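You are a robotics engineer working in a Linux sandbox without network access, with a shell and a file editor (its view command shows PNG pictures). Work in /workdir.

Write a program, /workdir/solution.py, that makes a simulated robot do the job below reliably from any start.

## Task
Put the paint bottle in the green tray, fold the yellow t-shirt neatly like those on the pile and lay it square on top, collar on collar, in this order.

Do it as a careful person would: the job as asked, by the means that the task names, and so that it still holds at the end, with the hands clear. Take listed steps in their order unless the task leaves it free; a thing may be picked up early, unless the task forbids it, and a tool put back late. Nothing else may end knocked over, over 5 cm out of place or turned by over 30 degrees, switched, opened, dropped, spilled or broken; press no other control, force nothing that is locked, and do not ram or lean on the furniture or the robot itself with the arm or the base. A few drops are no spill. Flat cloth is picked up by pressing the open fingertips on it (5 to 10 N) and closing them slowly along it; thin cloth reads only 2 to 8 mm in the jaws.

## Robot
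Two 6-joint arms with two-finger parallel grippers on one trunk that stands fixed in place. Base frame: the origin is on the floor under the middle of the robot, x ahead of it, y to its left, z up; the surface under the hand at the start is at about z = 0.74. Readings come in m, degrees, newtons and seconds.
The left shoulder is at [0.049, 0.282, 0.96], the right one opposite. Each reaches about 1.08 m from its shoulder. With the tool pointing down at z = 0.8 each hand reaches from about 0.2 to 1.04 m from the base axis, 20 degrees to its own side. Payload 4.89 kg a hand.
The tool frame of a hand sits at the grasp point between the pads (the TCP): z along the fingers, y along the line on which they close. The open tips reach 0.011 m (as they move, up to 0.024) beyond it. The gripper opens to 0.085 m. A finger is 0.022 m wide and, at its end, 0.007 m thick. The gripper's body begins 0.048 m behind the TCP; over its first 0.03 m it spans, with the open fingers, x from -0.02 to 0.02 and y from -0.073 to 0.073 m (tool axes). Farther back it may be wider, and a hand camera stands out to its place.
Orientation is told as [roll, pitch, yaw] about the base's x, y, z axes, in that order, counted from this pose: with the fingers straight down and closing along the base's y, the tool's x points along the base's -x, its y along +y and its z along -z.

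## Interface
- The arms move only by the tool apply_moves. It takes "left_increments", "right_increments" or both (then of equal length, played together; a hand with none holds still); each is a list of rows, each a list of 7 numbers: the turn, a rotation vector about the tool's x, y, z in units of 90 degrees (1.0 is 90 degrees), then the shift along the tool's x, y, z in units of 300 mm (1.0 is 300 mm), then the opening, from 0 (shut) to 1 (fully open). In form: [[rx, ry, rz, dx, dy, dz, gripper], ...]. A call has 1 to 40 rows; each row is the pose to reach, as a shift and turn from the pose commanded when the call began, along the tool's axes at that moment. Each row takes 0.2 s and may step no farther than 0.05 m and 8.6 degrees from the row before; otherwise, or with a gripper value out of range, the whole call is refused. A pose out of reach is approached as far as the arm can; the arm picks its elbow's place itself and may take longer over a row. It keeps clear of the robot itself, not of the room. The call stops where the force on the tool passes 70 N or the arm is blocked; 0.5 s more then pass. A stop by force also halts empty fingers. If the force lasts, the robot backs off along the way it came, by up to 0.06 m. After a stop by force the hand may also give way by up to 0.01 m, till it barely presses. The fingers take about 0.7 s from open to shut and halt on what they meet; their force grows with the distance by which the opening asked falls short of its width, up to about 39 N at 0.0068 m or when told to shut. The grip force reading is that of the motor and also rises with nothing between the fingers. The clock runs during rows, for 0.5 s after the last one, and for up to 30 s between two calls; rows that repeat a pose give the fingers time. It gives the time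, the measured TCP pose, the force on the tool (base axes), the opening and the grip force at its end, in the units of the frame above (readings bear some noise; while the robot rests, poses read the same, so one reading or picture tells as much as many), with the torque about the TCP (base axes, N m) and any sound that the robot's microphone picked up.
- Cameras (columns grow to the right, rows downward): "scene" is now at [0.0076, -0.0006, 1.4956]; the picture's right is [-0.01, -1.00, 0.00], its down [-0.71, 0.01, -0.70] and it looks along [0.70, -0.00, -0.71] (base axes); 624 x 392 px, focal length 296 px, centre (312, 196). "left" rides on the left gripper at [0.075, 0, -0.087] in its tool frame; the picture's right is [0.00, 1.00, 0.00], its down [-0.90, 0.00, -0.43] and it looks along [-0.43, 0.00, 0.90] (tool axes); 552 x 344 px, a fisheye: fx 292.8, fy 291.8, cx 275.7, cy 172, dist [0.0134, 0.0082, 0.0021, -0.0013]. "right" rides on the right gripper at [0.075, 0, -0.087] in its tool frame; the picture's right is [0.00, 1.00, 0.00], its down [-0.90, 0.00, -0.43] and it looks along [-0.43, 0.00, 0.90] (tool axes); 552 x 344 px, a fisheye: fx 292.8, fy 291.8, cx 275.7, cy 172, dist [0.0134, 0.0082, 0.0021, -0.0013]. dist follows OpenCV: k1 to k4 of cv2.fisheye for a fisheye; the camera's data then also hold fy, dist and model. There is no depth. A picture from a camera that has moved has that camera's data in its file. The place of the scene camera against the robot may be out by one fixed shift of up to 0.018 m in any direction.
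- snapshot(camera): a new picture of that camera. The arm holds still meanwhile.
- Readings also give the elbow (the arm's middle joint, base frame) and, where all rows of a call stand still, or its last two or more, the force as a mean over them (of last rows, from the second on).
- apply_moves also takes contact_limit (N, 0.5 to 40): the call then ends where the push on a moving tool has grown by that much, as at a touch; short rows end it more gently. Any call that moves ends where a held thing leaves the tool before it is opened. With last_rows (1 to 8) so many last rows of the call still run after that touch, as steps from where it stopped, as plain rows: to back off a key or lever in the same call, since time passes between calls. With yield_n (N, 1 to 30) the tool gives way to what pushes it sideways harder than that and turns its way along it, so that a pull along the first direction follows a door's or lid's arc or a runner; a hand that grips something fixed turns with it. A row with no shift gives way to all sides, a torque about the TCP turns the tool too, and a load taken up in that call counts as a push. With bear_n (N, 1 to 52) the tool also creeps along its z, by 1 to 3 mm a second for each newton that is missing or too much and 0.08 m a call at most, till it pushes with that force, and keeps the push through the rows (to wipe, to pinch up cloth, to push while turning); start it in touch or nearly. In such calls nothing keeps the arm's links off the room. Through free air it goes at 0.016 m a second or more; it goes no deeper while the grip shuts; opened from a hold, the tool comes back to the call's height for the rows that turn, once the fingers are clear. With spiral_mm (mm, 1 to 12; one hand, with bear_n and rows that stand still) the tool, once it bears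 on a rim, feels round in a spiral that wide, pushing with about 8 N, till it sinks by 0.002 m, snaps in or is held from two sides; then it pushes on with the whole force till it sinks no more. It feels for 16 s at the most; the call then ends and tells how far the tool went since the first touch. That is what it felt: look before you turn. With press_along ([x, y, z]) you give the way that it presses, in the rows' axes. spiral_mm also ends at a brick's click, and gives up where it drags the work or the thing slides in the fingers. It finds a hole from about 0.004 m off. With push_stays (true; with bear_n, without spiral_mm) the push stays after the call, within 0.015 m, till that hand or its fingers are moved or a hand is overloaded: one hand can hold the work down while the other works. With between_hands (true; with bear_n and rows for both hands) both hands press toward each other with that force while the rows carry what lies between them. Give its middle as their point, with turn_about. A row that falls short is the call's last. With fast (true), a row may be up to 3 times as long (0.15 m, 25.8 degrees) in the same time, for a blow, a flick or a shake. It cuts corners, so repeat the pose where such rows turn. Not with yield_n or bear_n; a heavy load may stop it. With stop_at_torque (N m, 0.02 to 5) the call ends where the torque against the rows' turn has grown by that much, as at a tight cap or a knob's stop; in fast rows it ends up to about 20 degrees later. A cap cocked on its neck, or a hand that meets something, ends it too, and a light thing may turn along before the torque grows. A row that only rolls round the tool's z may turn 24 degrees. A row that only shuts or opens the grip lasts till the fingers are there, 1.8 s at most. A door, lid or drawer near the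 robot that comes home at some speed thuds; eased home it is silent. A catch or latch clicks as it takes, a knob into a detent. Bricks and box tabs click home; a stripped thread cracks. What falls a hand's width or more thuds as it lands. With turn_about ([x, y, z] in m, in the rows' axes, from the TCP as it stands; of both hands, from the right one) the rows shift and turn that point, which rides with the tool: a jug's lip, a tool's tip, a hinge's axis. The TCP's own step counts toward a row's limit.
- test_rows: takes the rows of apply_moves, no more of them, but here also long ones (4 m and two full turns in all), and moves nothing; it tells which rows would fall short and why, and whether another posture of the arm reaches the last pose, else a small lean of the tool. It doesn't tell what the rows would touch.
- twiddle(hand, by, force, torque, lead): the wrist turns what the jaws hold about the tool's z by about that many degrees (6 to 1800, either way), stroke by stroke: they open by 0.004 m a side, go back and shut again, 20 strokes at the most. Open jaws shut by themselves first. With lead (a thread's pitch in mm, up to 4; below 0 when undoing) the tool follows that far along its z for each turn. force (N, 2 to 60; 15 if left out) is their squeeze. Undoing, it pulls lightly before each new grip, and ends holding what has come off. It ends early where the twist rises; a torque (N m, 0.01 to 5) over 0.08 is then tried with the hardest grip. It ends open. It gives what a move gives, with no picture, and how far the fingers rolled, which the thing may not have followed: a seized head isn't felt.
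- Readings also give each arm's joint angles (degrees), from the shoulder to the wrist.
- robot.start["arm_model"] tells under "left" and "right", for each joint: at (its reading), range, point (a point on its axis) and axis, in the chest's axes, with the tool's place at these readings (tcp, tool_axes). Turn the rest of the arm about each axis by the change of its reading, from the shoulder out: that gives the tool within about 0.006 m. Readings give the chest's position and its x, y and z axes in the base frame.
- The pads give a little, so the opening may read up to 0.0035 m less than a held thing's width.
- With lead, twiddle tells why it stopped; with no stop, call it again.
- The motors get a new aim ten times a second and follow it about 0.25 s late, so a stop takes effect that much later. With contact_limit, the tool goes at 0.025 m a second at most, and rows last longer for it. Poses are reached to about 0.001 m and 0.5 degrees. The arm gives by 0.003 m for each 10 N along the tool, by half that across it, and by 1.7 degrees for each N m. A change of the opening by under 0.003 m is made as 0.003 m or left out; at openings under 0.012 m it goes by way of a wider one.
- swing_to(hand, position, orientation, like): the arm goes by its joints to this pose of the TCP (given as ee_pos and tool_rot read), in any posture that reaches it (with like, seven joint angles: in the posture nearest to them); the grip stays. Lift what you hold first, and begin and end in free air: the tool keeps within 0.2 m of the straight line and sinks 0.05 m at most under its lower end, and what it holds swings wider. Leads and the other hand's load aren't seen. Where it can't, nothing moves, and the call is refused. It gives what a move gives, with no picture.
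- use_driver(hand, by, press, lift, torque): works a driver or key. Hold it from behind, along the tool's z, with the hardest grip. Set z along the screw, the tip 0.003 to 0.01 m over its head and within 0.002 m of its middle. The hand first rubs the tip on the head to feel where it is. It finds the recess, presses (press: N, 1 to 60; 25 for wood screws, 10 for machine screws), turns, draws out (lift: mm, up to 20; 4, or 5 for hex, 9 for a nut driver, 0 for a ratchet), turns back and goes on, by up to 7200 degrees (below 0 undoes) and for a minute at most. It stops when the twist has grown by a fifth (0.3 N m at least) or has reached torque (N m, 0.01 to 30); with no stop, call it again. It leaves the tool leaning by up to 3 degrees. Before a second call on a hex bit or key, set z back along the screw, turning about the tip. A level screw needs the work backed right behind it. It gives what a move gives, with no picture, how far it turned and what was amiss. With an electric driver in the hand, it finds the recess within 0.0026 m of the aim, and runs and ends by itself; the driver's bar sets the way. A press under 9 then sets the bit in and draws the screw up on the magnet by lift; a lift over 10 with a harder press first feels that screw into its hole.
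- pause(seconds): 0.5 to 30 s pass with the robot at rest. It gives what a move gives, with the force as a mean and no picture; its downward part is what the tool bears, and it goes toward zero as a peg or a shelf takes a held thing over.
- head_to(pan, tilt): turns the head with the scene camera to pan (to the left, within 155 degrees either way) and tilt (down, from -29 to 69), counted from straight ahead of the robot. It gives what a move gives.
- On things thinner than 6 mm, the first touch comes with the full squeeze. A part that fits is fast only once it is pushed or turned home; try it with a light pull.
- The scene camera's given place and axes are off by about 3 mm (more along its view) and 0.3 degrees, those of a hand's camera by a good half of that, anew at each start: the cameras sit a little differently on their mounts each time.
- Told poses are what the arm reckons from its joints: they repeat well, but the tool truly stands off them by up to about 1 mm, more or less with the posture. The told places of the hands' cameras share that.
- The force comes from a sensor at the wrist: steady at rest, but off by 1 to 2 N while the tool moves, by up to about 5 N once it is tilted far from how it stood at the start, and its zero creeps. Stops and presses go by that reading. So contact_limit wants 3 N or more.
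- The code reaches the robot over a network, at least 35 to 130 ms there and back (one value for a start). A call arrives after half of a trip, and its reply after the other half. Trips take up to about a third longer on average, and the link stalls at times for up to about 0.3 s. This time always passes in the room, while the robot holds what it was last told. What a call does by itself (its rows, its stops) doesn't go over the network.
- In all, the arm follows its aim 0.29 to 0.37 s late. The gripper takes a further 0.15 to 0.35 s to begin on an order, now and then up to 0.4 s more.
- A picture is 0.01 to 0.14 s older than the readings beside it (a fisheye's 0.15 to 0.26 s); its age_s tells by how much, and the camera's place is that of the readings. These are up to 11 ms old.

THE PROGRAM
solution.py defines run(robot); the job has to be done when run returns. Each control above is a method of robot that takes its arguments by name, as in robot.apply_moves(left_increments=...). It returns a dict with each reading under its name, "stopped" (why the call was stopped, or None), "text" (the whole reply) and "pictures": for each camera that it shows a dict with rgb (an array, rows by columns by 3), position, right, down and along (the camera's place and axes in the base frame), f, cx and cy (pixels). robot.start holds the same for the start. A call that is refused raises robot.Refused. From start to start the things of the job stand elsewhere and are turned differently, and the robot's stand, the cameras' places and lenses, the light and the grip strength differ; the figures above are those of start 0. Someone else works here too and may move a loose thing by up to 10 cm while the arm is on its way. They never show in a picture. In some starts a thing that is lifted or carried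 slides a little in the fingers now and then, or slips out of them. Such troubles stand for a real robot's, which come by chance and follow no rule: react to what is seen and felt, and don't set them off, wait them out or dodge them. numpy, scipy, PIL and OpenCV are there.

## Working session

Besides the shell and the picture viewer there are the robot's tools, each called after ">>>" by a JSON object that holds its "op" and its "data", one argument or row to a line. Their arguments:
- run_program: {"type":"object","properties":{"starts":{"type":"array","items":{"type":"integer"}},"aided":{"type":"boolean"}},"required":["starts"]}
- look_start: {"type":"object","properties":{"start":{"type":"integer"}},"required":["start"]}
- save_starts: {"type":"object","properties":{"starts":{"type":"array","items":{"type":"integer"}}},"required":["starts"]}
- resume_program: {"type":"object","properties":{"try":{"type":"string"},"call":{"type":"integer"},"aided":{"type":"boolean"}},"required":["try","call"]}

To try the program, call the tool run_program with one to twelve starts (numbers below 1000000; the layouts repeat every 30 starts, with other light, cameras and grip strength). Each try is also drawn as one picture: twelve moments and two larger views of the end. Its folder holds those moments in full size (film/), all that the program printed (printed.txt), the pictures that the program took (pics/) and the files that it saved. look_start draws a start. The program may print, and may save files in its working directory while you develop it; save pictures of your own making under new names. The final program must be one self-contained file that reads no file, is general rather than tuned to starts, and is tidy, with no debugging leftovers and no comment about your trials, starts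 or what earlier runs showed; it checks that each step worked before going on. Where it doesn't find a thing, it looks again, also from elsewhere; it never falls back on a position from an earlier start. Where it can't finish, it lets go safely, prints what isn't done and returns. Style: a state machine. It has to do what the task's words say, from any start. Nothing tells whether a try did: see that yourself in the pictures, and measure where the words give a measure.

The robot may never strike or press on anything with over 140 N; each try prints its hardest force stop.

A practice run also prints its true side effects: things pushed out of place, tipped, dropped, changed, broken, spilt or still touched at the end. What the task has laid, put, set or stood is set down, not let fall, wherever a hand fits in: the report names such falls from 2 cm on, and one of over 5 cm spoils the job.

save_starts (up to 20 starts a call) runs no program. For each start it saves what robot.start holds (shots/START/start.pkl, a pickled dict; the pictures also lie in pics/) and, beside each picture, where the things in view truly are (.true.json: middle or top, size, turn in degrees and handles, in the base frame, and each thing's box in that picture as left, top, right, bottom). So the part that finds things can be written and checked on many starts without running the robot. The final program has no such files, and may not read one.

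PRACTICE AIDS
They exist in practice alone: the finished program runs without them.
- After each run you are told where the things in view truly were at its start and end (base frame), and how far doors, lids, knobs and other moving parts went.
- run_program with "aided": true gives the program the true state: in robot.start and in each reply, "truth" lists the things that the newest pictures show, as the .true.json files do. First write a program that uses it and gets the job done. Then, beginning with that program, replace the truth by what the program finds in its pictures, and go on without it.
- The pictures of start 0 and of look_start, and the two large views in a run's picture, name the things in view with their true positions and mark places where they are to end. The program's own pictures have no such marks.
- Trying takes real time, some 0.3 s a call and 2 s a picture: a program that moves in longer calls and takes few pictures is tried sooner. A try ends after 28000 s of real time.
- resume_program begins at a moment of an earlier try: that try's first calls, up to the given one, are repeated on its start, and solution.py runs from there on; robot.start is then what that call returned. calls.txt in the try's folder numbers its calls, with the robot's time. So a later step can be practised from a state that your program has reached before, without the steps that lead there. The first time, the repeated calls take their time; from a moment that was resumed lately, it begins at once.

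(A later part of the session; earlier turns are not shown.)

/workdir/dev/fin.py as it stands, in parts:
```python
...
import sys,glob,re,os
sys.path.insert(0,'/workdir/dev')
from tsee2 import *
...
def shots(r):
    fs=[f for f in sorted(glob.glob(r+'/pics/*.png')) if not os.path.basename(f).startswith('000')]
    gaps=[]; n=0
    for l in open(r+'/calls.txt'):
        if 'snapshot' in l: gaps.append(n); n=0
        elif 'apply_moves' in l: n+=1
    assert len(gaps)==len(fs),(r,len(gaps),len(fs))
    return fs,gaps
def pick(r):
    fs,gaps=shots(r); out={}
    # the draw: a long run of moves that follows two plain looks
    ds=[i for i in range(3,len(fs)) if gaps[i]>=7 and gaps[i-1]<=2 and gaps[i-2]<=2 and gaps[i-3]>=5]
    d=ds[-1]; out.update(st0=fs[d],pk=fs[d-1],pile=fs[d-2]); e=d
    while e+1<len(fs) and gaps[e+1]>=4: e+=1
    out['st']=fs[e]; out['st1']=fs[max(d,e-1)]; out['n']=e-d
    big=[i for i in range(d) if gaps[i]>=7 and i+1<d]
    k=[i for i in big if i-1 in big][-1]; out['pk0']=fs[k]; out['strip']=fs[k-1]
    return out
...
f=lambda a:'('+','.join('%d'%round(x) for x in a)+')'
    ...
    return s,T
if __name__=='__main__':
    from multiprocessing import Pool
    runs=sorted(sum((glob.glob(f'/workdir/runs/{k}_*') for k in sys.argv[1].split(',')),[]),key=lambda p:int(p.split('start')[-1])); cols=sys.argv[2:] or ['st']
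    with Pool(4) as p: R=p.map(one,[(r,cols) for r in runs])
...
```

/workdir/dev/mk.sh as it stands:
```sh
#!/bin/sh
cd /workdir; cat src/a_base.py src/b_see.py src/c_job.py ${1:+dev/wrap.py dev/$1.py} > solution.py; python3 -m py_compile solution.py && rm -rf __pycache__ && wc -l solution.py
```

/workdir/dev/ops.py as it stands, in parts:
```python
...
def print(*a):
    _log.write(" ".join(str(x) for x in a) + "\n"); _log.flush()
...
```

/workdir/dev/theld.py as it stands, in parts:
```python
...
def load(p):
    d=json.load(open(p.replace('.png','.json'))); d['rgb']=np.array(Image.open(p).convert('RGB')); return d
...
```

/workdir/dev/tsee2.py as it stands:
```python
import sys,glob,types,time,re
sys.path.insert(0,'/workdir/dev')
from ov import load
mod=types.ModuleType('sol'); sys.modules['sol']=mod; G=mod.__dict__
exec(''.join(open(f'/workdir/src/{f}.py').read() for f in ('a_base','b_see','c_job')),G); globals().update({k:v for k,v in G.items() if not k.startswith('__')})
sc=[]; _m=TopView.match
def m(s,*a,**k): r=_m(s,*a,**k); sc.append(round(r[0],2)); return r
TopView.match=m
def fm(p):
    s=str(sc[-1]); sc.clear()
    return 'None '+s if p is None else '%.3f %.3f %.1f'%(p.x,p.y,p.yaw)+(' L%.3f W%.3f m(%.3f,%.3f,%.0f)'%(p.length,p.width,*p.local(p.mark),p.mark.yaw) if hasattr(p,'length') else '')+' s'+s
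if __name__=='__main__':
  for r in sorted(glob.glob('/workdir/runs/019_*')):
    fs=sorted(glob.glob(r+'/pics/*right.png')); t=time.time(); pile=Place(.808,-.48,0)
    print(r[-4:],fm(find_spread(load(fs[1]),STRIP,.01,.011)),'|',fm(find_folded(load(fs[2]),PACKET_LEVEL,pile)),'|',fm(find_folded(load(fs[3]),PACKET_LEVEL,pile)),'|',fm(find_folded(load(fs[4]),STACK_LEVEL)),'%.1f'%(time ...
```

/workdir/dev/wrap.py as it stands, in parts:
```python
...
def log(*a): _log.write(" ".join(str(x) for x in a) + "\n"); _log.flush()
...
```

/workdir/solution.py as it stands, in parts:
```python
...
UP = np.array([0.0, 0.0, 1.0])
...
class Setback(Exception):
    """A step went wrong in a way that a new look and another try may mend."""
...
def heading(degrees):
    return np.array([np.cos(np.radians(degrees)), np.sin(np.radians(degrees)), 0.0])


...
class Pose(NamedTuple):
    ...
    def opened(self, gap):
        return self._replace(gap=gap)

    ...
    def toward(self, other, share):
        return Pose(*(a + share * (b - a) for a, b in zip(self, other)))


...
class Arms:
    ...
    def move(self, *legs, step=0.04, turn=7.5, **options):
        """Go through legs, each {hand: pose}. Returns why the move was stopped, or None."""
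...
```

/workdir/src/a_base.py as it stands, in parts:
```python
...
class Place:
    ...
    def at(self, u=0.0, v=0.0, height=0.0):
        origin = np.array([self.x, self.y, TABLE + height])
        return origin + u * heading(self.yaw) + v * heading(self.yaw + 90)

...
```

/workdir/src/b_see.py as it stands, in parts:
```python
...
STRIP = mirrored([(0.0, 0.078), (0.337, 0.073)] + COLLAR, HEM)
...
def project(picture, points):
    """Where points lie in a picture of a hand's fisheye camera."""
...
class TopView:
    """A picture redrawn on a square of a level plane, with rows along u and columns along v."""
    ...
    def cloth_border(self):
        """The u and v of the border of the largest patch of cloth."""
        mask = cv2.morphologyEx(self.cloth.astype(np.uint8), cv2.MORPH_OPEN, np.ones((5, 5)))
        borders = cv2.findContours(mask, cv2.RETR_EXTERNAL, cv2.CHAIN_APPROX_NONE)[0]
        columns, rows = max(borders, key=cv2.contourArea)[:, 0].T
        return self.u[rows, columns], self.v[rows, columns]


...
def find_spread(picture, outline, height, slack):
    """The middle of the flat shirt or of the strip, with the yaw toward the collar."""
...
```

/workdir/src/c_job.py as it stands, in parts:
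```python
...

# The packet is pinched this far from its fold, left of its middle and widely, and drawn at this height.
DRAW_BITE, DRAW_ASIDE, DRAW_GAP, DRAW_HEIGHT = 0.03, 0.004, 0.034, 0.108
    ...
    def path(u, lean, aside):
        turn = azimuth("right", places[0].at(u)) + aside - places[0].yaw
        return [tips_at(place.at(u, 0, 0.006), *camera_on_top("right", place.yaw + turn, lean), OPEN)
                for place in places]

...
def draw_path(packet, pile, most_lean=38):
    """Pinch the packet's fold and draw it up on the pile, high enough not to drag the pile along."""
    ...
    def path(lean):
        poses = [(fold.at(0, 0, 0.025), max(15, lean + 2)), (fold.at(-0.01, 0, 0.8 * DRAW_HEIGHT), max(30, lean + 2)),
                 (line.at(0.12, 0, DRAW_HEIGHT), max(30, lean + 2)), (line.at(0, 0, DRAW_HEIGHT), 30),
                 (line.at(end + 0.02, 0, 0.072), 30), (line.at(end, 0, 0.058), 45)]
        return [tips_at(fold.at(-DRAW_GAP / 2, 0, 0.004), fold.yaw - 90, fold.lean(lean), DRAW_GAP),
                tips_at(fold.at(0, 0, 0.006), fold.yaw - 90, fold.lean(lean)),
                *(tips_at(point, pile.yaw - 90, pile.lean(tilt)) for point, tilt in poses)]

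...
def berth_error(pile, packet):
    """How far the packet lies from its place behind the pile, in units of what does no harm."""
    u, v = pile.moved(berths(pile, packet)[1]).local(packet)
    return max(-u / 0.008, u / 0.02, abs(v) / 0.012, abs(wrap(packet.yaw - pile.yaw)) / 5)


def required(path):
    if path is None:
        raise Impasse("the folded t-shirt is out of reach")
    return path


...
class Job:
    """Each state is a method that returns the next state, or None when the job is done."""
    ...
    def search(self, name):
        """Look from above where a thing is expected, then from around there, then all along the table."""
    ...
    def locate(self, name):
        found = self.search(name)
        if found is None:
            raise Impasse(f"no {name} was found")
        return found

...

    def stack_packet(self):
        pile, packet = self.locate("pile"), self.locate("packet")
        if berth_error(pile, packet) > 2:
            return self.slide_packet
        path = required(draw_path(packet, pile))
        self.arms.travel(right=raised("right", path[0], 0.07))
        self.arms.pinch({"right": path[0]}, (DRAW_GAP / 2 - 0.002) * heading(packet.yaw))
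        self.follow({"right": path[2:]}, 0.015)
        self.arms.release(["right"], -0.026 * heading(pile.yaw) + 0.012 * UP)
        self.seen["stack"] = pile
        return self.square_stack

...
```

```bash
cd /workdir; ls runs | sed 's/_start.*//' | uniq -c | tail -12; ls runs/023_start2686 2>/dev/null | head -30; cat dev/wrap.py; cat dev/rep.py | head -60
```

```text
     12 020
      1 021
     12 022
     12 023
     12 024
      1 025
      1 026
     12 027
      1 028
      1 029
     12 030
     12 031
calls.txt
film
film.png
log.txt
pics
printed.txt
solution.py
v01_tray.pkl
v02_paintbottle.pkl
v03_tray.pkl


# ---- dev wrapper
import os, time, traceback
_log = open("log.txt", "w"); _T0 = time.time(); START = int(os.getcwd().split("start")[-1].split("_")[0])
def log(*a): _log.write(" ".join(str(x) for x in a) + "\n"); _log.flush()
def _where(): return ">".join(f.name for f in traceback.extract_stack()[:-2] if f.name not in ("run", "go", "move", "_run", "<module>", "_move", "_locate", "main") and "solution" in f.filename)
_om = Arms.move
def _move(s, *a, **k):
    r = _om(s, *a, **k); d = s.reading; w = _where()
    if r or not w.endswith("travel"):
        log("  mv %.1f" % d["t"], w, r, "|", " | ".join(f"{h[0]} {d[h+'_ee_pos']} {d[h+'_tool_rot']} F{d[h+'_force']} g{d[h+'_finger_gap']}" for h in HANDS if any(h in l for l in a)), "SOUND" if "thud" in d["text"] else "")
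    return r
Arms.move = _move
def _fmt(p): return "None" if p is None else " ".join(f"{k}={_fmt(v) if isinstance(v, Place) else round(float(v), 4)}" for k, v in vars(p).items() if k != "border")
_TN = {"paint bottle": "paint bottle", "tray": "green tray", "pile": "folded yellow t-shirt"}
def _truth(r, name):
    tr = r.get("truth") or []; tr = tr if isinstance(tr, list) else tr["things"]
    return [{k: t[k] for k in ("centre", "yaw", "tilt", "own_corners", "neck", "top_z", "size") if k in t} for t in tr if t["name"] == _TN.get(name, "yellow t-shirt")]
_ol = Job.search; _N = [0]
def _save(tag, r):
    import pickle; _N[0] += 1
    p = next(iter(r["pictures"].values())); pickle.dump(p, open("v%02d_%s.pkl" % (_N[0], tag.replace(" ", "")), "wb"))
def _locate(s, name):
    try: r = _ol(s, name)
    finally: _save(name, SNAP[0])
    log("SEE %.1f (%.0f s)" % (s.arms.reading["t"], time.time() - _T0), _N[0], name, _fmt(r), "TRUE", _truth(SNAP[0], name), _truth(SNAP[0], "pile") if name == "stack" else "")
    return r
Job.search = _locate
def side_look(job, tag):
    pile = job.seen["pile"]; yaw = pile.yaw
    job.arms.travel(right=Pose(pile.at(-0.12, 0, 0.2), yaw, pile.lean(20), OPEN))
    job.arms.go({"right": Pose(pile.at(-0.17, 0, 0.07), yaw, pile.lean(75), OPEN)})
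    job.arms.picture("right"); _save(tag, SNAP[0]); log("SIDE", tag, _truth(SNAP[0], "s"))
    job.arms.go({"right": Pose(pile.at(-0.14, 0, 0.2), yaw, pile.lean(20), OPEN)})
_run = run
SNAP = [None]
class _Spy:
    def __init__(s, r): s._r = r
    def __getattr__(s, k): return getattr(s._r, k)
    def snapshot(s, **k): SNAP[0] = s._r.snapshot(**k); return SNAP[0]
def run(robot):
    robot = _Spy(robot)
    try: variant(START)
    except NameError: pass
    try: _run(robot)
    except Exception: log(traceback.format_exc()); raise
    log("END real", time.time() - _T0)
"""rep.py NNN: one line a run from log.txt (aided)"""
import sys,glob,re,ast,numpy as np
def loc(p,o,yaw):
    a=np.radians(yaw); d=np.array(p[:2])-o[:2]; return np.array([d@[np.cos(a),np.sin(a)],d@[-np.sin(a),np.cos(a)]])*1000
def parse(l):
    m=re.match(r'SEE \S+ \(\d+ s\) (\d+) (.+?) (x=.*?|None) TRUE (\[.*?\}\]|\[\]) ?(\[.*\])?\s*$',l)
    if not m or m[3]=='None': return None
    kv=re.findall(r'(\w+)=(-?[\d.]+)',m[3]); d={}
    for k,v in kv: d[k if k not in d else 'm'+k]=float(v)
    return dict(n=m[2],d=d,t=ast.literal_eval(m[4]),p=ast.literal_eval(m[5]) if m[5] else [])
f=lambda a:'('+','.join('%d'%round(x) for x in a)+')'
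for r in sorted(glob.glob(f'/workdir/runs/{sys.argv[1]}_*'),key=lambda p:int(p.split('start')[-1].split('_')[0])):
    L=open(r+'/log.txt').read().splitlines(); S=[s for s in map(parse,L) if s]; n=int(r.split('start')[-1].split('_')[0])
    var=[l for l in L if l.startswith('variant')]
    g=lambda k:[s for s in S if s['n']==k]
    out=f"{n} L{n%30} {var[0][8:] if var else ''}|"
    try:
        pk=g('packet'); d=pk[0]['d']; out+=f" pk0 {f([d['length']*1e3,d['width']*1e3])} mk{f(loc([d['mx'],d['my']],np.array([d['x'],d['y']]),d['yaw']))} n{len(pk)}"
        pl=g('pile')[-1]; o=np.array([pl['d']['x'],pl['d']['y']]); yaw=pl['d']['yaw']; d=pk[-1]['d']
        out+=f" berth{f([*loc([d['x'],d['y']],o,yaw),d['yaw']-yaw])} {f([d['length']*1e3,d['width']*1e3])} mk{f(loc([d['mx'],d['my']],np.array([d['x'],d['y']]),d['yaw']))}"
        for st in (g('stack') if '-a' in sys.argv else g('stack')[-1:]):
            d=st['d']; out+=f" | st{f([*loc([d['x'],d['y']],o,yaw),d['yaw']-yaw])} {f([d['length']*1e3,d['width']*1e3])} mk{f([*loc([d['mx'],d['my']],o,yaw),d['myaw']-pl['d']['myaw']])}"
            if st['t']:
                t=st['t'][0]; out+=f" T c{f(loc(t['centre'],o,yaw))} neck{f(loc(t['neck'],o,yaw))} z{t['top_z']}"
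        if st['p']: out+=' pile'+''.join(f([*(loc(b['centre'],o,yaw)-loc(a['centre'],o,yaw)),b['yaw']-a['yaw']]) for a,b in zip(pl['t'],st['p']))
    except (IndexError,NameError): out+=' ...'
    print(out)
```

```bash
cd /workdir; python3 dev/rep.py 023 | sed 's/.*| st/st/' | cut -c1-200; grep -h "SEE.* stack" runs/023_start2686/log.txt runs/023_start26*/log.txt | tail -2 | cut -c1-1200; grep -h "SEE.* packet" runs/023_*/log.txt | grep -o "top_z': [0-9.]*" | sort | uniq -c
```

```text
st(8,2,4) (192,188) mk(-21,12,2) T c(1,0) neck(89,20) z0.813 pile(1,0,0)(1,0,0)
st(-2,7,4) (186,171) mk(-31,14,3) T c(-11,9) neck(77,22) z0.808 pile(2,-2,0)(7,1,0)
st(-1,-2,-2) (190,178) mk(-24,-3,-2) T c(-8,-2) neck(81,-8) z0.811 pile(-7,-2,1)(-2,-1,0)
st(3,2,3) (190,174) mk(-26,6,5) T c(-2,2) neck(85,11) z0.812 pile(1,-2,1)(6,0,0)
st(-4,-3,-2) (188,176) mk(-34,1,-1) T c(-10,-1) neck(75,0) z0.814 pile(-8,-1,-1)(-1,0,0)
st(5,4,0) (188,181) mk(-23,-6,-6) T c(3,2) neck(91,-18) z0.817 pile(1,0,0)(1,-1,0)
st(-2,-1,-3) (186,167) mk(-29,3,-5) T c(-10,-1) neck(78,-5) z0.81 pile(0,0,0)(0,0,0)
st(-11,-5,-8) (210,176) mk(-23,-6,-7) T c(-7,-7) neck(81,-23) z0.808 pile(-16,-3,-2)(-36,0,1)
st(-2,4,3) (185,170) mk(-33,8,5) T c(-13,5) neck(74,21) z0.81 pile(0,0,0)(0,0,0)
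st(-6,-7,-4) (188,176) mk(-37,-4,-7) T c(-16,-5) neck(67,-15) z0.811 pile(3,-2,2)(3,0,0)
2686 L16 65 0.064| ...
st(-9,-2,1) (207,169) mk(-27,6,-1) T c(-7,-2) neck(80,5) z0.819 pile(-6,1,-1)(-34,-1,2)
SEE 236.3 (1119 s) 15 stack x=0.8835 y=-0.4863 yaw=-4.0992 length=0.207 width=0.166 mark=x=0.8651 y=-0.4763 yaw=-5.1703 TRUE [{'centre': [0.885, -0.488, 0.793], 'own_corners': [[0.976, -0.468, 0.79], [0.951, -0.54, 0.791], [0.927, -0.474, 0.793], [0.914, -0.533, 0.79]], 'neck': [0.973, -0.489, 0.789], 'top_z': 0.82}] [{'centre': [0.888, -0.486, 0.77], 'yaw': -95.0, 'tilt': 0, 'size': [0.163, 0.178, 0.02]}, {'centre': [0.857, -0.487, 0.75], 'yaw': -95.0, 'tilt': 0, 'size': [0.163, 0.178, 0.02]}]
SEE 263.3 (1210 s) 17 stack x=0.883 y=-0.4883 yaw=-4.0715 length=0.207 width=0.169 mark=x=0.8658 y=-0.4786 yaw=-3.9391 TRUE [{'centre': [0.885, -0.489, 0.792], 'own_corners': [[0.976, -0.469, 0.789], [0.951, -0.54, 0.791], [0.927, -0.475, 0.793], [0.914, -0.534, 0.79]], 'neck': [0.973, -0.49, 0.789], 'top_z': 0.819}] [{'centre': [0.888, -0.486, 0.77], 'yaw': -95.0, 'tilt': 0, 'size': [0.163, 0.178, 0.02]}, {'centre': [0.857, -0.487, 0.75], 'yaw': -95.0, 'tilt': 0, 'size': [0.163, 0.178, 0.02]}]
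      4 top_z': 0.773
      3 top_z': 0.774
      3 top_z': 0.775
      3 top_z': 0.776
     10 top_z': 0.777
      5 top_z': 0.778
      6 top_z': 0.779
      8 top_z': 0.78
      2 top_z': 0.784
```

```bash
cd /workdir; python3 dev/fin.py 031 strip pk0 pk >/dev/null; python3 -c "
from PIL import Image
im=Image.open('pics/o.png'); print(im.size)"
```

```text
(1596, 1596)
```

View /workdir/pics/o.png

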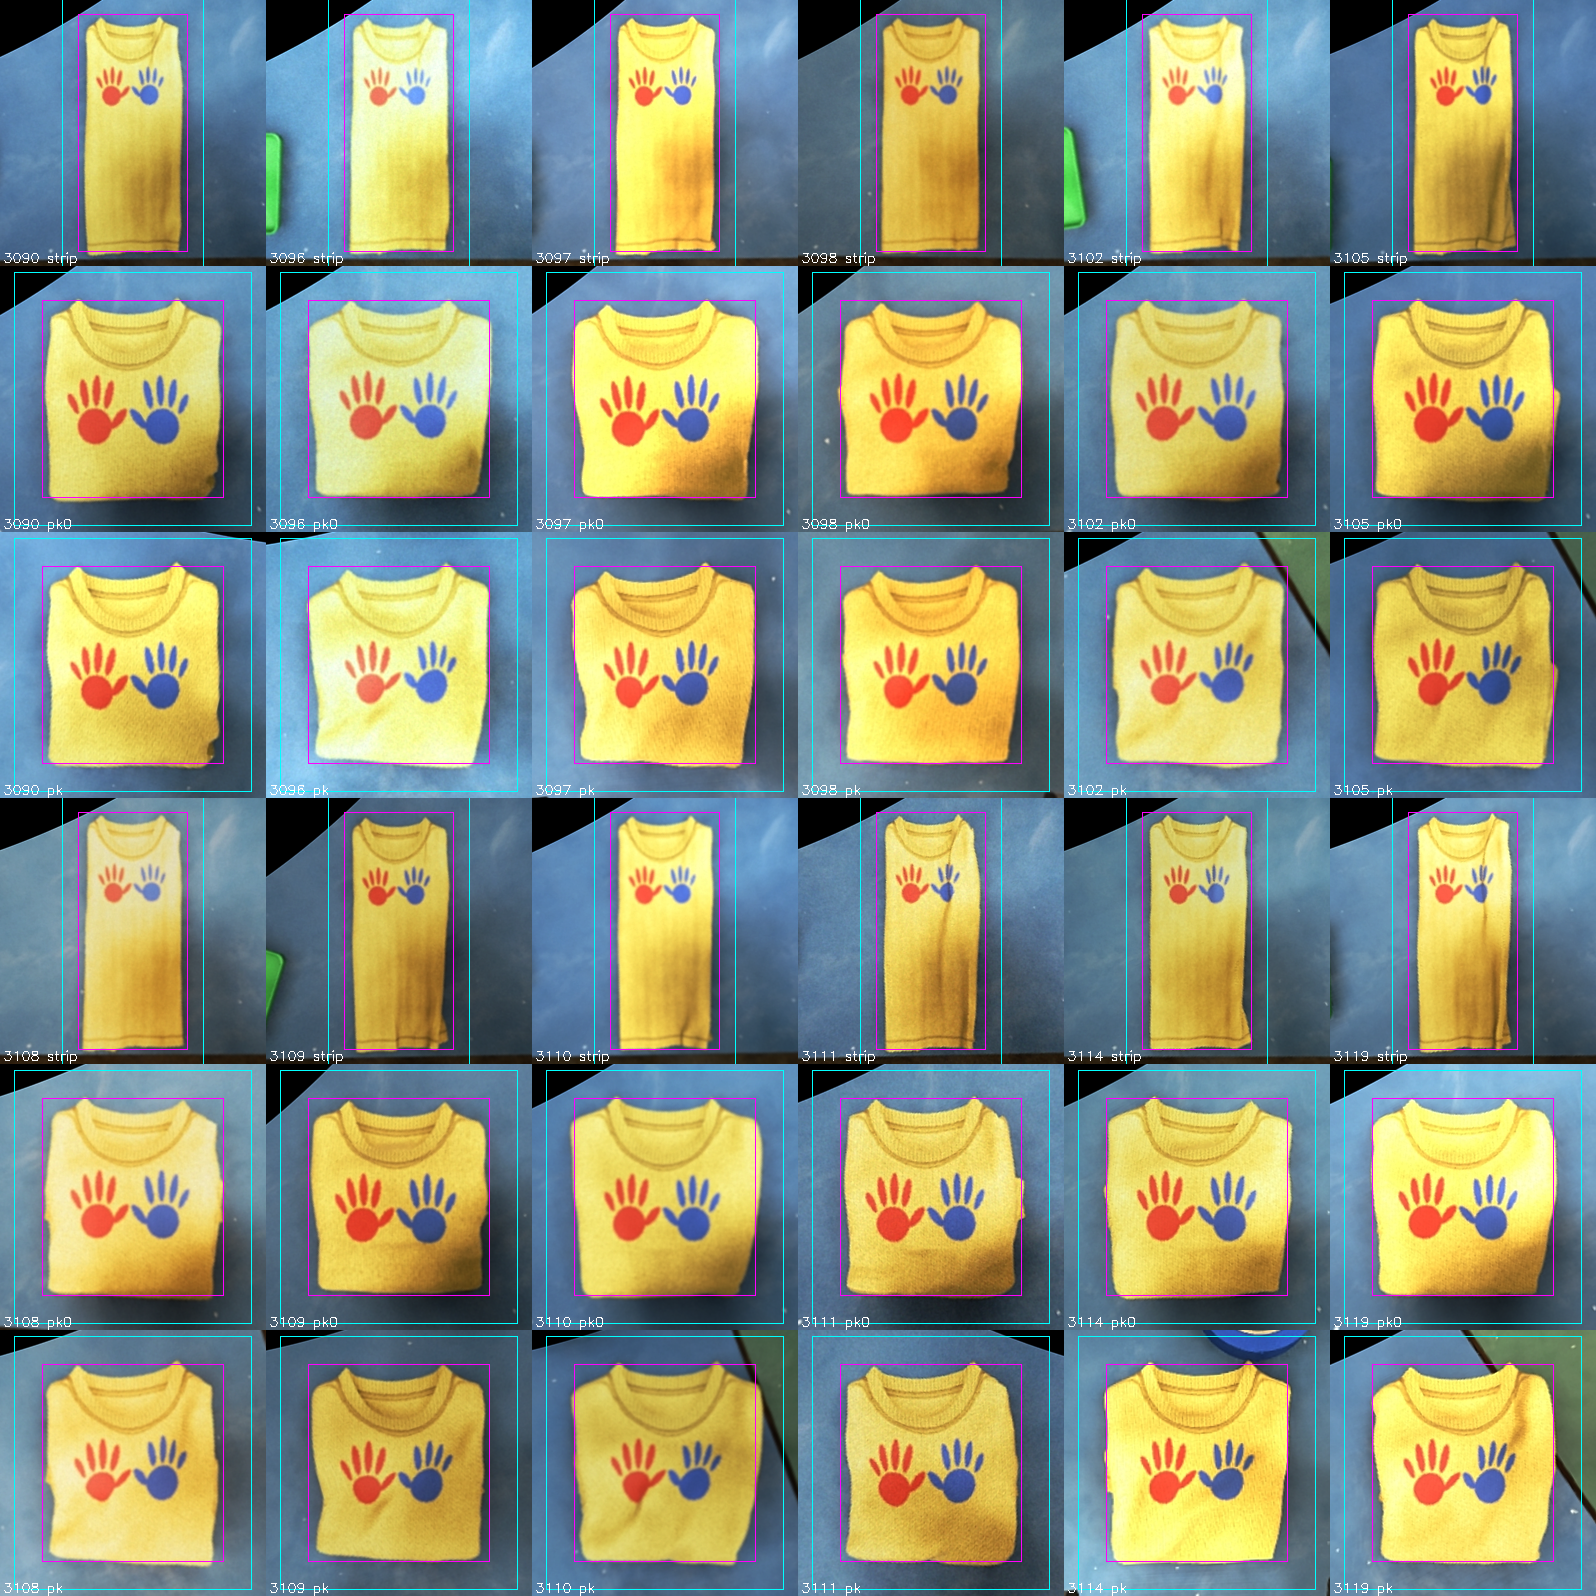

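```bash
cd /workdir; cat > dev/calls.py <<'E'
import sys
for s in sys.argv[1:]:
    prev=0;out=[]
    for l in open(f'/workdir/runs/{s}/calls.txt'):
        n,t,_,name=l.split()[:4]; t=float(t)
        if name=='apply_moves': out.append(f"{n}:{t-prev:.1f}")
        elif name=='snapshot': out.append('|')
        prev=t
    print(s,' '.join(out))
E
python3 dev/calls.py 031_start3114; ls runs/031_start3114/pics | grep png | tr '\n' ' '; ls dev
```

```text
031_start3114 1:7.5 | 4:8.5 | 7:7.9 | 10:2.7 | 13:5.2 14:2.1 15:1.1 16:0.9 17:1.7 18:1.7 19:1.9 | 22:2.4 23:3.7 24:2.4 25:8.0 | 28:1.9 | 31:7.3 | 34:9.1 35:1.1 36:1.6 37:1.3 38:8.7 39:7.7 40:2.3 41:8.8 42:1.7 | 45:9.1 46:5.3 47:1.7 48:1.4 49:9.3 50:3.9 51:2.3 52:9.3 53:5.5 | 56:3.7 | 59:3.5 | 62:2.4 63:1.3 64:1.3 65:6.4 66:2.7 | 69:2.4 70:1.4 71:1.4 72:3.7 73:2.9 | 76:2.8 | 79:2.8 | 82:4.6 83:1.3 84:1.3 85:2.9 86:6.0 87:2.3 88:4.5 | 91:7.1 92:5.9 93:6.7 | 96:6.8 97:1.4 98:1.3 99:2.3 100:6.9 | 103:8.2 | 106:1.9 | 109:4.5
000_left.png 000_right.png 000_scene.png 004_right.png 008_left.png 012_right.png 016_right.png 027_right.png 036_left.png 039_left.png 043_right.png 058_right.png 073_right.png 077_right.png 080_right.png 089_right.png 097_right.png 100_right.png 103_right.png 114_right.png 121_right.png 129_right.png 132_left.png 135_left.png base.py
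calls.py
chk.py
ends.py
fake.py
fake2.py
fin.py
final_027.py
final_030.py
final_031.py
hem.py
lay.py
lib.py
mk.sh
moved.py
multi.py
ops.py
ov.py
p1.py
p10.py
p11.py
p12.py
p13.py
p2.py
p3.py
p4.py
p5.py
p6.py
p7.py
p8.py
p9.py
rep.py
sheet.py
sheet2.py
synth.py
tb.py
tb2.py
theld.py
top.py
tsee.py
tsee2.py
v20.py
v23.py
v24.py
v25.py
v26.py
v28.py
v29.py
var.txt
vsmoke.py
wrap.py
wv.py
```

```bash
cd /workdir; sed -i 's/while e+1<len(fs) and gaps\[e+1\]>=4: e+=1/while e+1<len(fs) and gaps[e+1]>=3: e+=1/' dev/fin.py; python3 dev/fin.py 031 st | sed 's/.*\(^[0-9]* L[0-9]*\).*strokes\(..\).*| st /\1 \2 /'; python3 dev/fin.py 027,030 st | sed 's/.*\(^[0-9]* L[0-9]*\).*strokes\(..\).*| st /\1 \2 /'
```

```text
3090 L0  4 (186,166) mk(-26,3,4) over[fold,collar,R,L](6,9,-4,8)
3096 L6  1 (182,177) mk(-31,-1,0) over[fold,collar,R,L](7,-2,6,8)
3097 L7  1 (188,178) mk(-28,5,0) over[fold,collar,R,L](6,8,10,6)
3098 L8  3 (185,170) mk(-29,1,4) over[fold,collar,R,L](7,5,0,6)
3102 L12  1 (190,162) mk(-23,-1,1) over[fold,collar,R,L](1,11,-2,4)
3105 L15  2 (185,174) mk(-25,-1,1) over[fold,collar,R,L](3,4,2,10)
3108 L18  3 (189,162) mk(-26,5,2) over[fold,collar,R,L](6,5,-2,2)
3109 L19  1 (183,169) mk(-29,-1,5) over[fold,collar,R,L](4,3,0,6)
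3110 L20  2 (185,177) mk(-25,1,0) over[fold,collar,R,L](4,4,8,6)
3111 L21  3 (187,163) mk(-26,3,3) over[fold,collar,R,L](4,8,-2,2)
3114 L24  2 (188,177) mk(-31,0,1) over[fold,collar,R,L](10,2,6,8)
3119 L29  4 (187,175) mk(-29,-1,4) over[fold,collar,R,L](8,5,8,6)
3000 L0  1 (189,171) mk(-28,5,-2) over[fold,collar,R,L](5,7,4,4)
3001 L1  2 (185,172) mk(-25,2,2) over[fold,collar,R,L](4,5,10,0)
3002 L2  2 (187,178) mk(-22,4,0) over[fold,collar,R,L](3,8,8,8)
3003 L3  2 (190,175) mk(-25,0,0) over[fold,collar,R,L](4,8,6,6)
3004 L4  3 (185,174) mk(-27,-1,0) over[fold,collar,R,L](4,3,6,6)
3005 L5  2 (192,170) mk(-25,-1,-1) over[fold,collar,R,L](12,2,0,8)
3006 L6  3 (190,167) mk(-28,3,3) over[fold,collar,R,L](7,6,2,2)
3009 L9  3 (185,166) mk(-26,-2,1) over[fold,collar,R,L](1,6,4,-2)
3010 L10  4 (185,170) mk(-25,-3,-1) over[fold,collar,R,L](7,5,8,-2)
3011 L11  2 (187,177) mk(-24,-2,-1) over[fold,collar,R,L](7,2,8,6)
3013 L13  2 (187,165) mk(-28,3,5) over[fold,collar,R,L](6,5,0,2)
3014 L14  2 (188,167) mk(-29,2,1) over[fold,collar,R,L](11,4,10,-6)
3015 L15  3 (186,185) mk(-29,4,1) over[fold,collar,R,L](11,-3,4,18)
3016 L16  1 (192,165) mk(-23,5,0) over[fold,collar,R,L](9,9,6,-2)
3017 L17  2 (190,172) mk(-24,0,4) over[fold,collar,R,L](5,9,6,4)
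3020 L20  1 (189,161) mk(-25,4,-1) over[fold,collar,R,L](1,7,-2,2)
3022 L22  3 (188,171) mk(-27,-3,-1) over[fold,collar,R,L](7,5,10,0)
3023 L23  4 (186,175) mk(-25,-3,0) over[fold,collar,R,L](5,3,10,2)
3025 L25  2 (196,170) mk(-24,-2,-1) over[fold,collar,R,L](9,10,8,0)
3026 L26  3 (183,176) mk(-27,-4,0) over[fold,collar,R,L](3,3,6,6)
3027 L27  2 (192,170) mk(-26,-2,1) over[fold,collar,R,L](10,9,12,-4)
3028 L28  2 (187,169) mk(-31,3,3) over[fold,collar,R,L](6,4,0,6)
3045 L15  1 (184,170) mk(-32,2,2) over[fold,collar,R,L](6,1,4,2)
3075 L15  2 (190,165) mk(-26,-3,1) over[fold,collar,R,L](7,6,2,0)
```

View /workdir/pics/o.png

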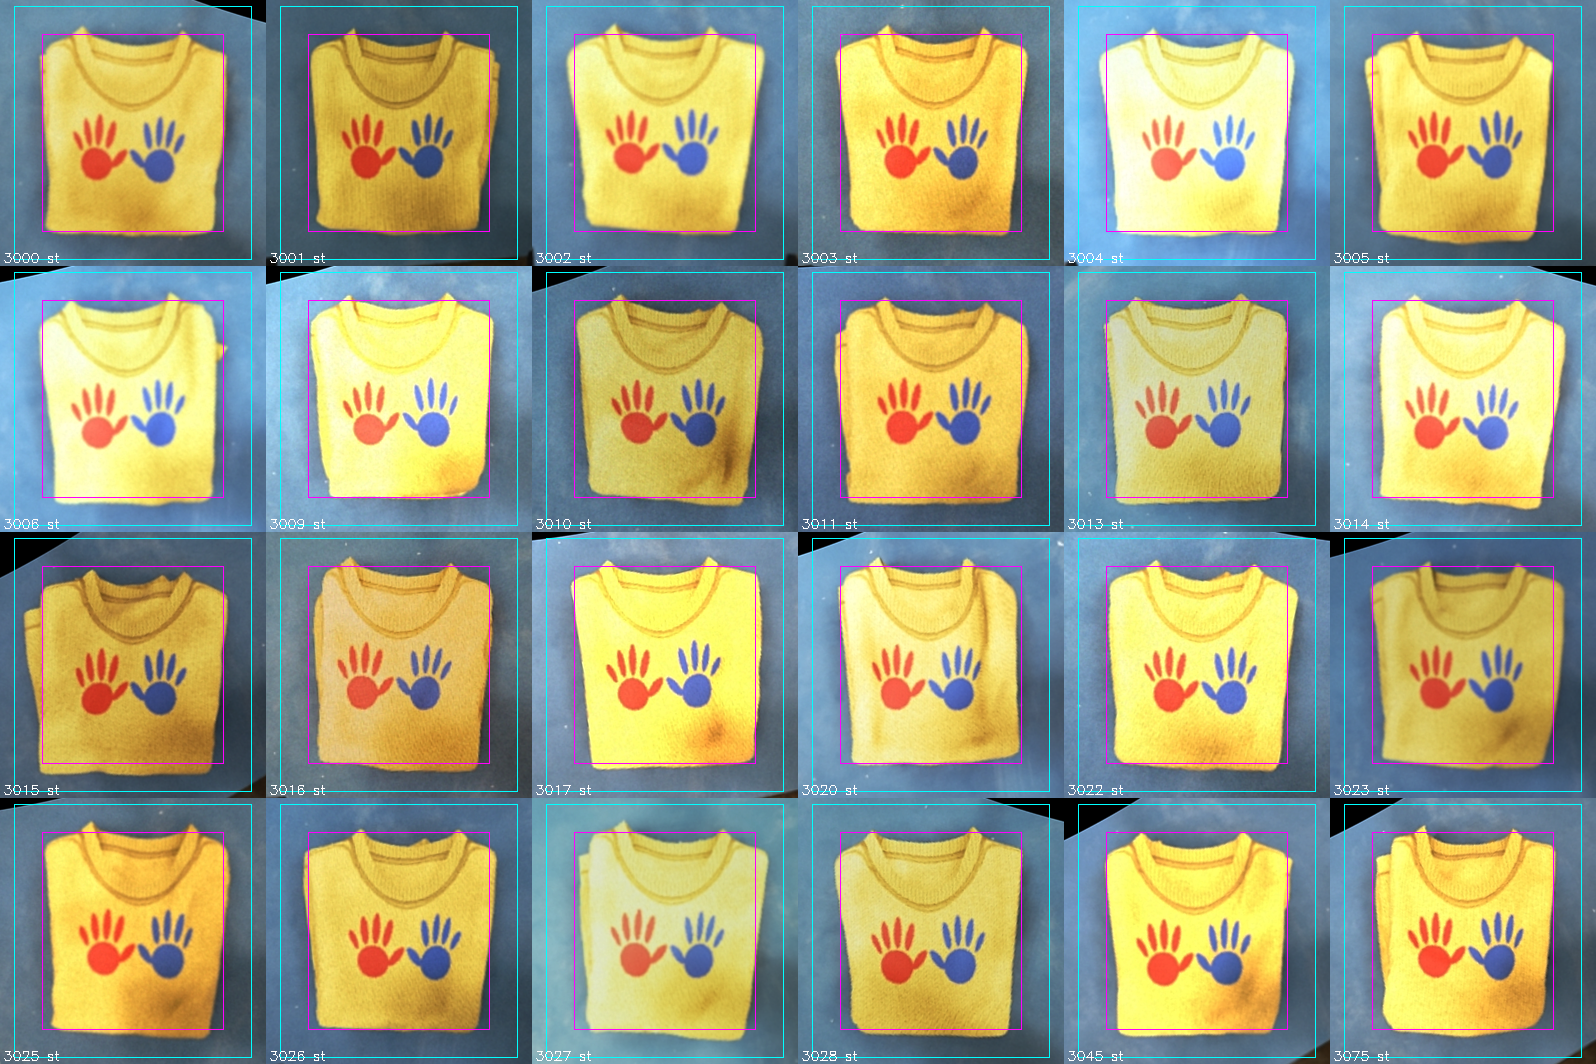

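```bash
cd /workdir; cat > dev/strips.py <<'E'
"""strips.py NNN[,NNN]: enlarged strips, with widths"""
import sys,glob
sys.path.insert(0,'/workdir/dev')
from fin import *
def one(r):
    n=r.split('start')[-1]
    fs,gaps=shots(r)
    best=None
    for f_,g in zip(fs,gaps):
        if g>=7:
            pic=load(f_); p=find_spread(pic,STRIP,.01,.011)
            if p: best=(pic,p); break
    if not best: return n+' none',np.zeros((400,200,3),np.uint8)
    pic,p=best
    U,V=np.meshgrid(.2-np.arange(400)*.001,.1-np.arange(200)*.001,indexing='ij')
    im=cv2.remap(np.ascontiguousarray(pic['rgb']),*project(pic,p.at(U[...,None],V[...,None],.01)),cv2.INTER_CUBIC)
    im=(255*(im/255.)**1.8).astype(np.uint8); cv2.putText(im,n,(3,396),0,.45,(255,255,255),1)
    u,v=TopView(pic,p,.22,.01,.001).cloth_border()
    w=[np.ptp(v[np.abs(u-a)<.004])*1e3 for a in (-.165,-.08,0,.08,.14)]
    return f"{n} L{int(n)%30} w{f(w)}",im
if __name__=='__main__':
    from multiprocessing import Pool
    runs=sorted(sum((glob.glob(f'/workdir/runs/{k}_*') for k in sys.argv[1].split(',')),[]),key=lambda p:int(p.split('start')[-1]))
    with Pool(4) as p: R=p.map(one,runs)
    for s,_ in R: print(s)
    T=[t for _,t in R]; k=8 if len(T)>12 else 6
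    T+= [T[0]*0]*(-len(T)%k)
    Image.fromarray(np.vstack([np.hstack(T[i:i+k]) for i in range(0,len(T),k)])).save('/workdir/pics/o.png')
E
python3 dev/strips.py 031; python3 dev/strips.py 027,030
```

```text
3090 L0 w(140,145,146,145,139)
3096 L6 w(145,148,145,142,140)
3097 L7 w(152,148,149,147,147)
3098 L8 w(150,150,148,149,148)
3102 L12 w(135,140,145,144,138)
3105 L15 w(154,145,148,148,145)
3108 L18 w(154,149,148,145,141)
3109 L19 w(142,138,144,148,145)
3110 L20 w(139,139,143,143,142)
3111 L21 w(135,140,145,144,135)
3114 L24 w(155,142,147,147,147)
3119 L29 w(138,135,141,141,137)
3000 L0 w(148,151,148,146,137)
3001 L1 w(154,142,146,148,147)
3002 L2 w(140,138,143,143,144)
3003 L3 w(156,146,147,147,147)
3004 L4 w(147,145,142,140,140)
3005 L5 w(154,148,142,144,139)
3006 L6 w(153,141,142,140,136)
3009 L9 w(145,134,138,145,136)
3010 L10 w(142,137,142,145,141)
3011 L11 w(163,151,148,148,144)
3013 L13 w(152,140,143,142,137)
3014 L14 w(152,147,146,145,140)
3015 L15 w(163,158,157,154,154)
3016 L16 w(152,113,146,149,137)
3017 L17 w(155,86,145,144,138)
3020 L20 w(154,142,146,145,137)
3022 L22 w(151,151,146,147,146)
3023 L23 w(156,158,152,150,148)
3025 L25 w(150,143,149,150,145)
3026 L26 w(148,150,146,148,147)
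3027 L27 w(146,146,146,146,149)
3028 L28 w(138,141,143,142,139)
3045 L15 w(142,149,146,146,146)
3075 L15 w(135,135,141,145,142)
```

View /workdir/pics/o.png

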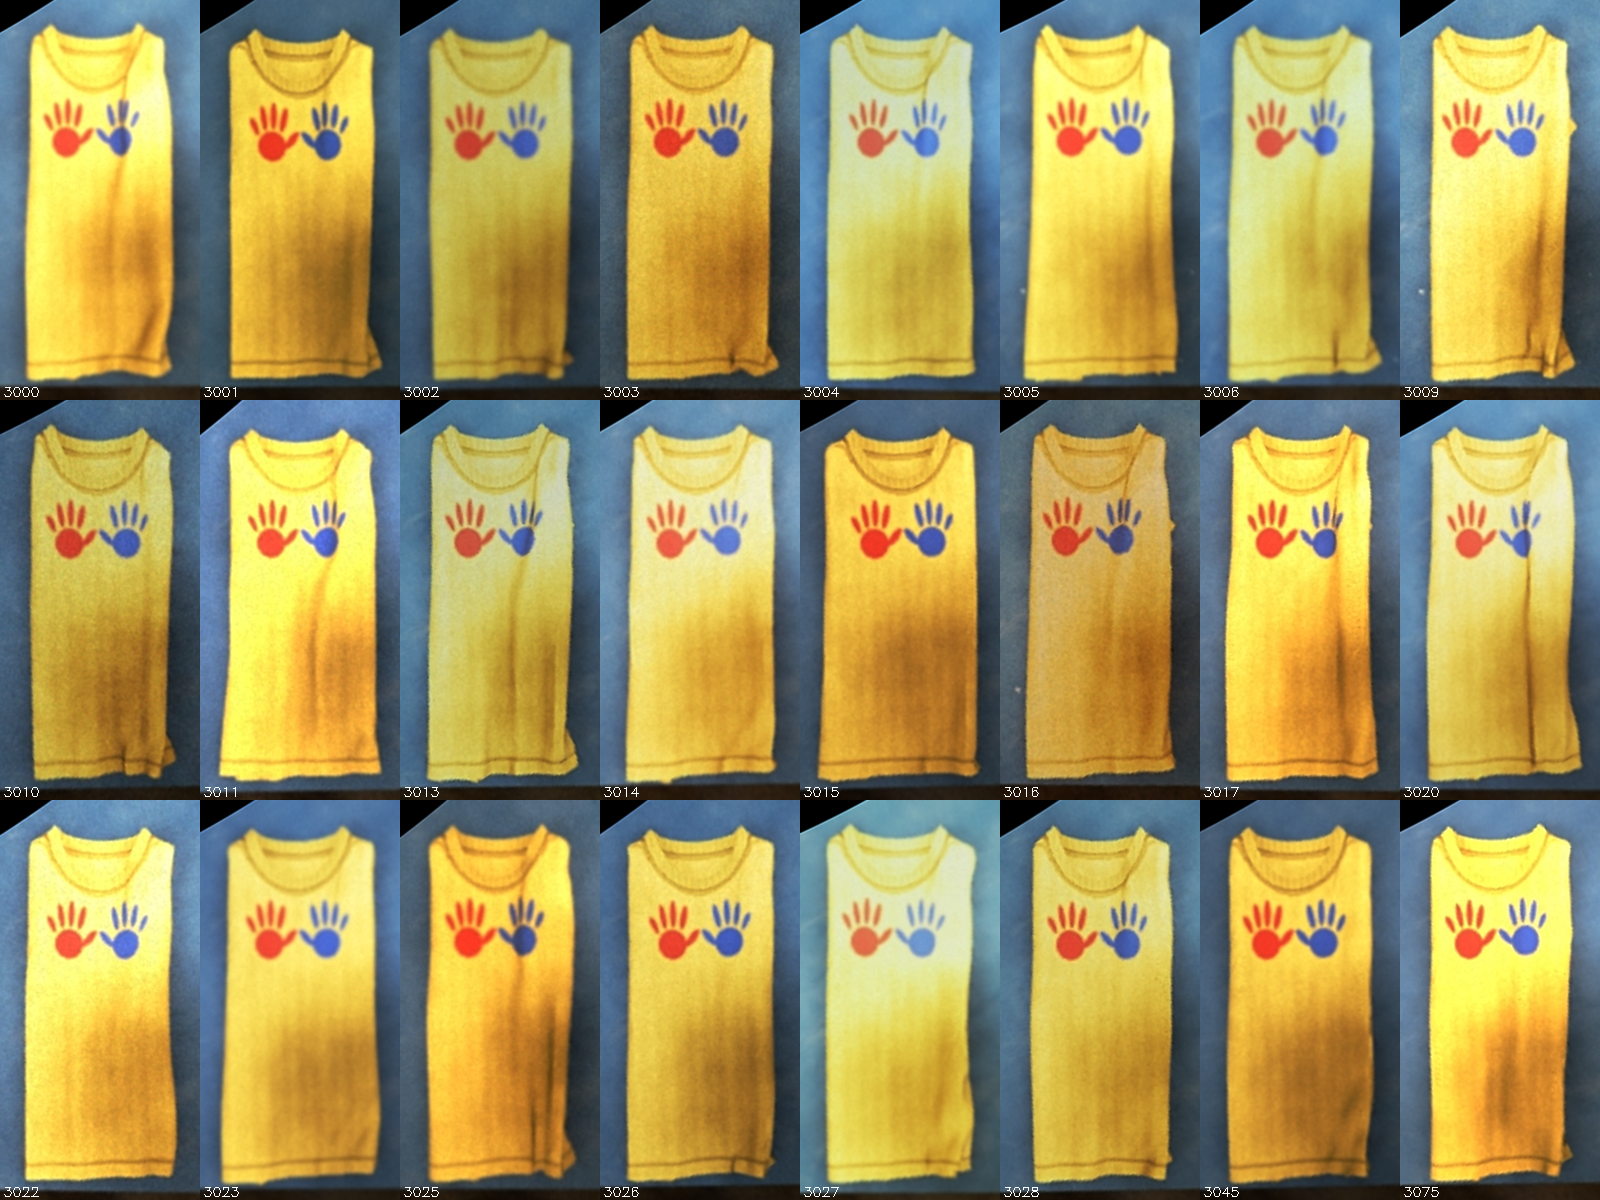

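```bash
cd /workdir; python3 dev/fin.py 031 pile st >/dev/null; python3 -c "
from PIL import Image
im=Image.open('pics/o.png'); im.crop((0,0,1596,532)).save('pics/o2.png')"
```

```text
(no output)
```

View /workdir/pics/o2.png

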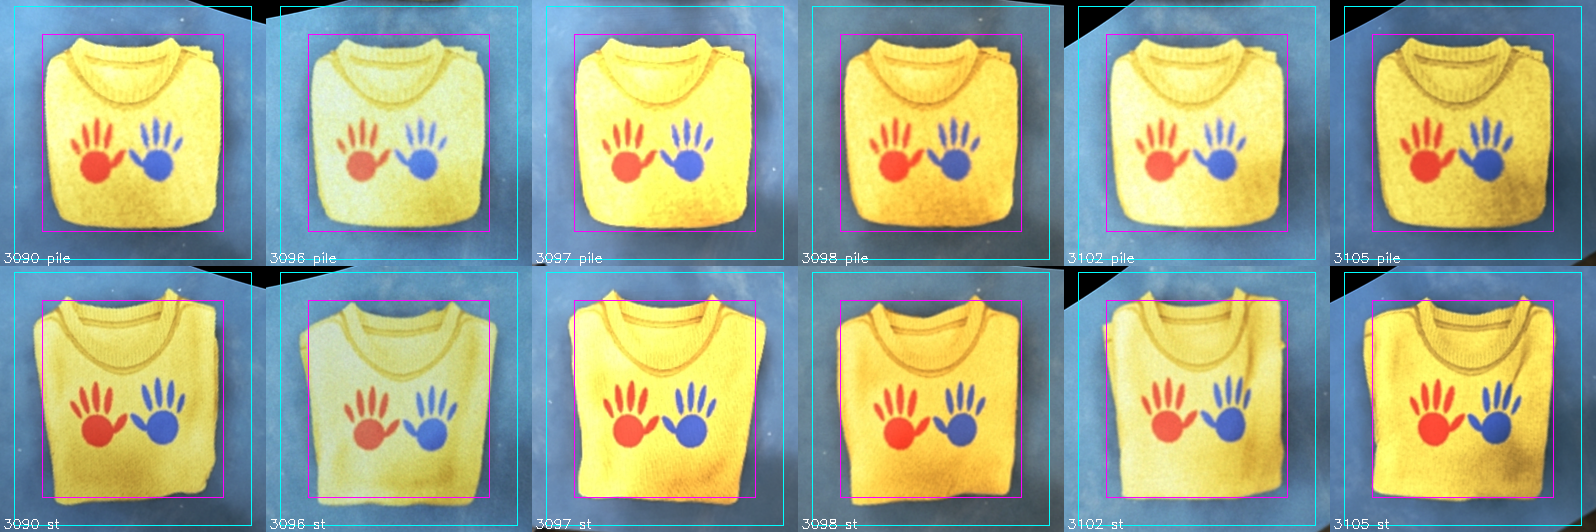

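```bash
cd /workdir; python3 - <<'E'
p='src/c_job.py'; s=open(p).read()
s=s.replace('''    def stack_packet(self):
        pile, packet = self.locate("pile"), self.locate("packet")
        if berth_error(pile, packet) > 2:
            return self.slide_packet
        path = required(draw_path(packet, pile))
''','''    def stack_packet(self):
        """Draw the packet up on the pile, unless a try that was cut short has left it there."""
        if "stack" in self.seen and self.search("packet") is None:
            return self.square_stack
        pile, packet = self.locate("pile"), self.locate("packet")
        if berth_error(pile, packet) > 2:
            return self.slide_packet
        path, self.seen["stack"] = required(draw_path(packet, pile)), pile
''')
s=s.replace('''0.012 * UP)
        self.seen["stack"] = pile
''','''0.012 * UP)
''')
s=s.replace("# The packet is pinched this far from its fold, left of its middle and widely, and drawn at this height.",
 "# The draw onto the pile: how far from the fold and left of the middle the hand pinches, how\n# widely, and how high it goes.")
if not s.startswith('\n\n'): s='\n'+s
open(p,'w').write(s)
E
cat > dev/v32.py <<'E'


def variant(n):
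    k = n % 12
    off = lambda j: (0.03, 0.06, 0.1)[j % 3] * heading(90 * (j // 3 % 4) + 20)
    slip = (0, 1, 2, 2.5, 3, 4)[k % 6]
    log("variant", "bottle", off(k)[:2].round(3), "tray", off(k + 4)[:2].round(3), "slip", slip)
    ob, of, done = Job.bottle_in_tray, Job.follow, set()
    def bit(s):
        r = ob(s)
        if not r:
            b, t = s.seen["paint bottle"], s.seen["tray"]
            if "b" not in done:
                done.add("b"); s.seen["paint bottle"] = replace(b, x=b.x + off(k)[0], y=b.y + off(k)[1])
            elif "t" not in done:
                done.add("t"); s.seen["tray"] = replace(t, x=t.x + off(k + 4)[0], y=t.y + off(k + 4)[1])
        return r
    def follow(s, paths, step):
        if list(paths) == ["right"] and "s" not in done:
            done.add("s"); p = paths["right"]; j = int(slip)
            part = p[:j + 1] + ([p[j].toward(p[j + 1], slip - j)] if slip > j else [])
            of(s, {"right": part}, step)
            s.arms.move(*[{"right": part[-1].opened(0.03)}] * 4)
            raise Setback("staged slip")
        of(s, paths, step)
    Job.bottle_in_tray, Job.follow = bit, follow
E
sh dev/mk.sh; diff dev/final_031.py solution.py; cp solution.py dev/final_next.py; sh dev/mk.sh v32
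```

```text
941 solution.py
522a523
> 
542c543,544
< # The packet is pinched this far from its fold, left of its middle and widely, and drawn at this height.
---
> # The draw onto the pile: how far from the fold and left of the middle the hand pinches, how
> # widely, and how high it goes.
871a874,876
>         """Draw the packet up on the pile, unless a try that was cut short has left it there."""
>         if "stack" in self.seen and self.search("packet") is None:
>             return self.square_stack
875c880
<         path = required(draw_path(packet, pile))
---
>         path, self.seen["stack"] = required(draw_path(packet, pile)), pile
880d884
<         self.seen["stack"] = pile
1015 solution.py
```

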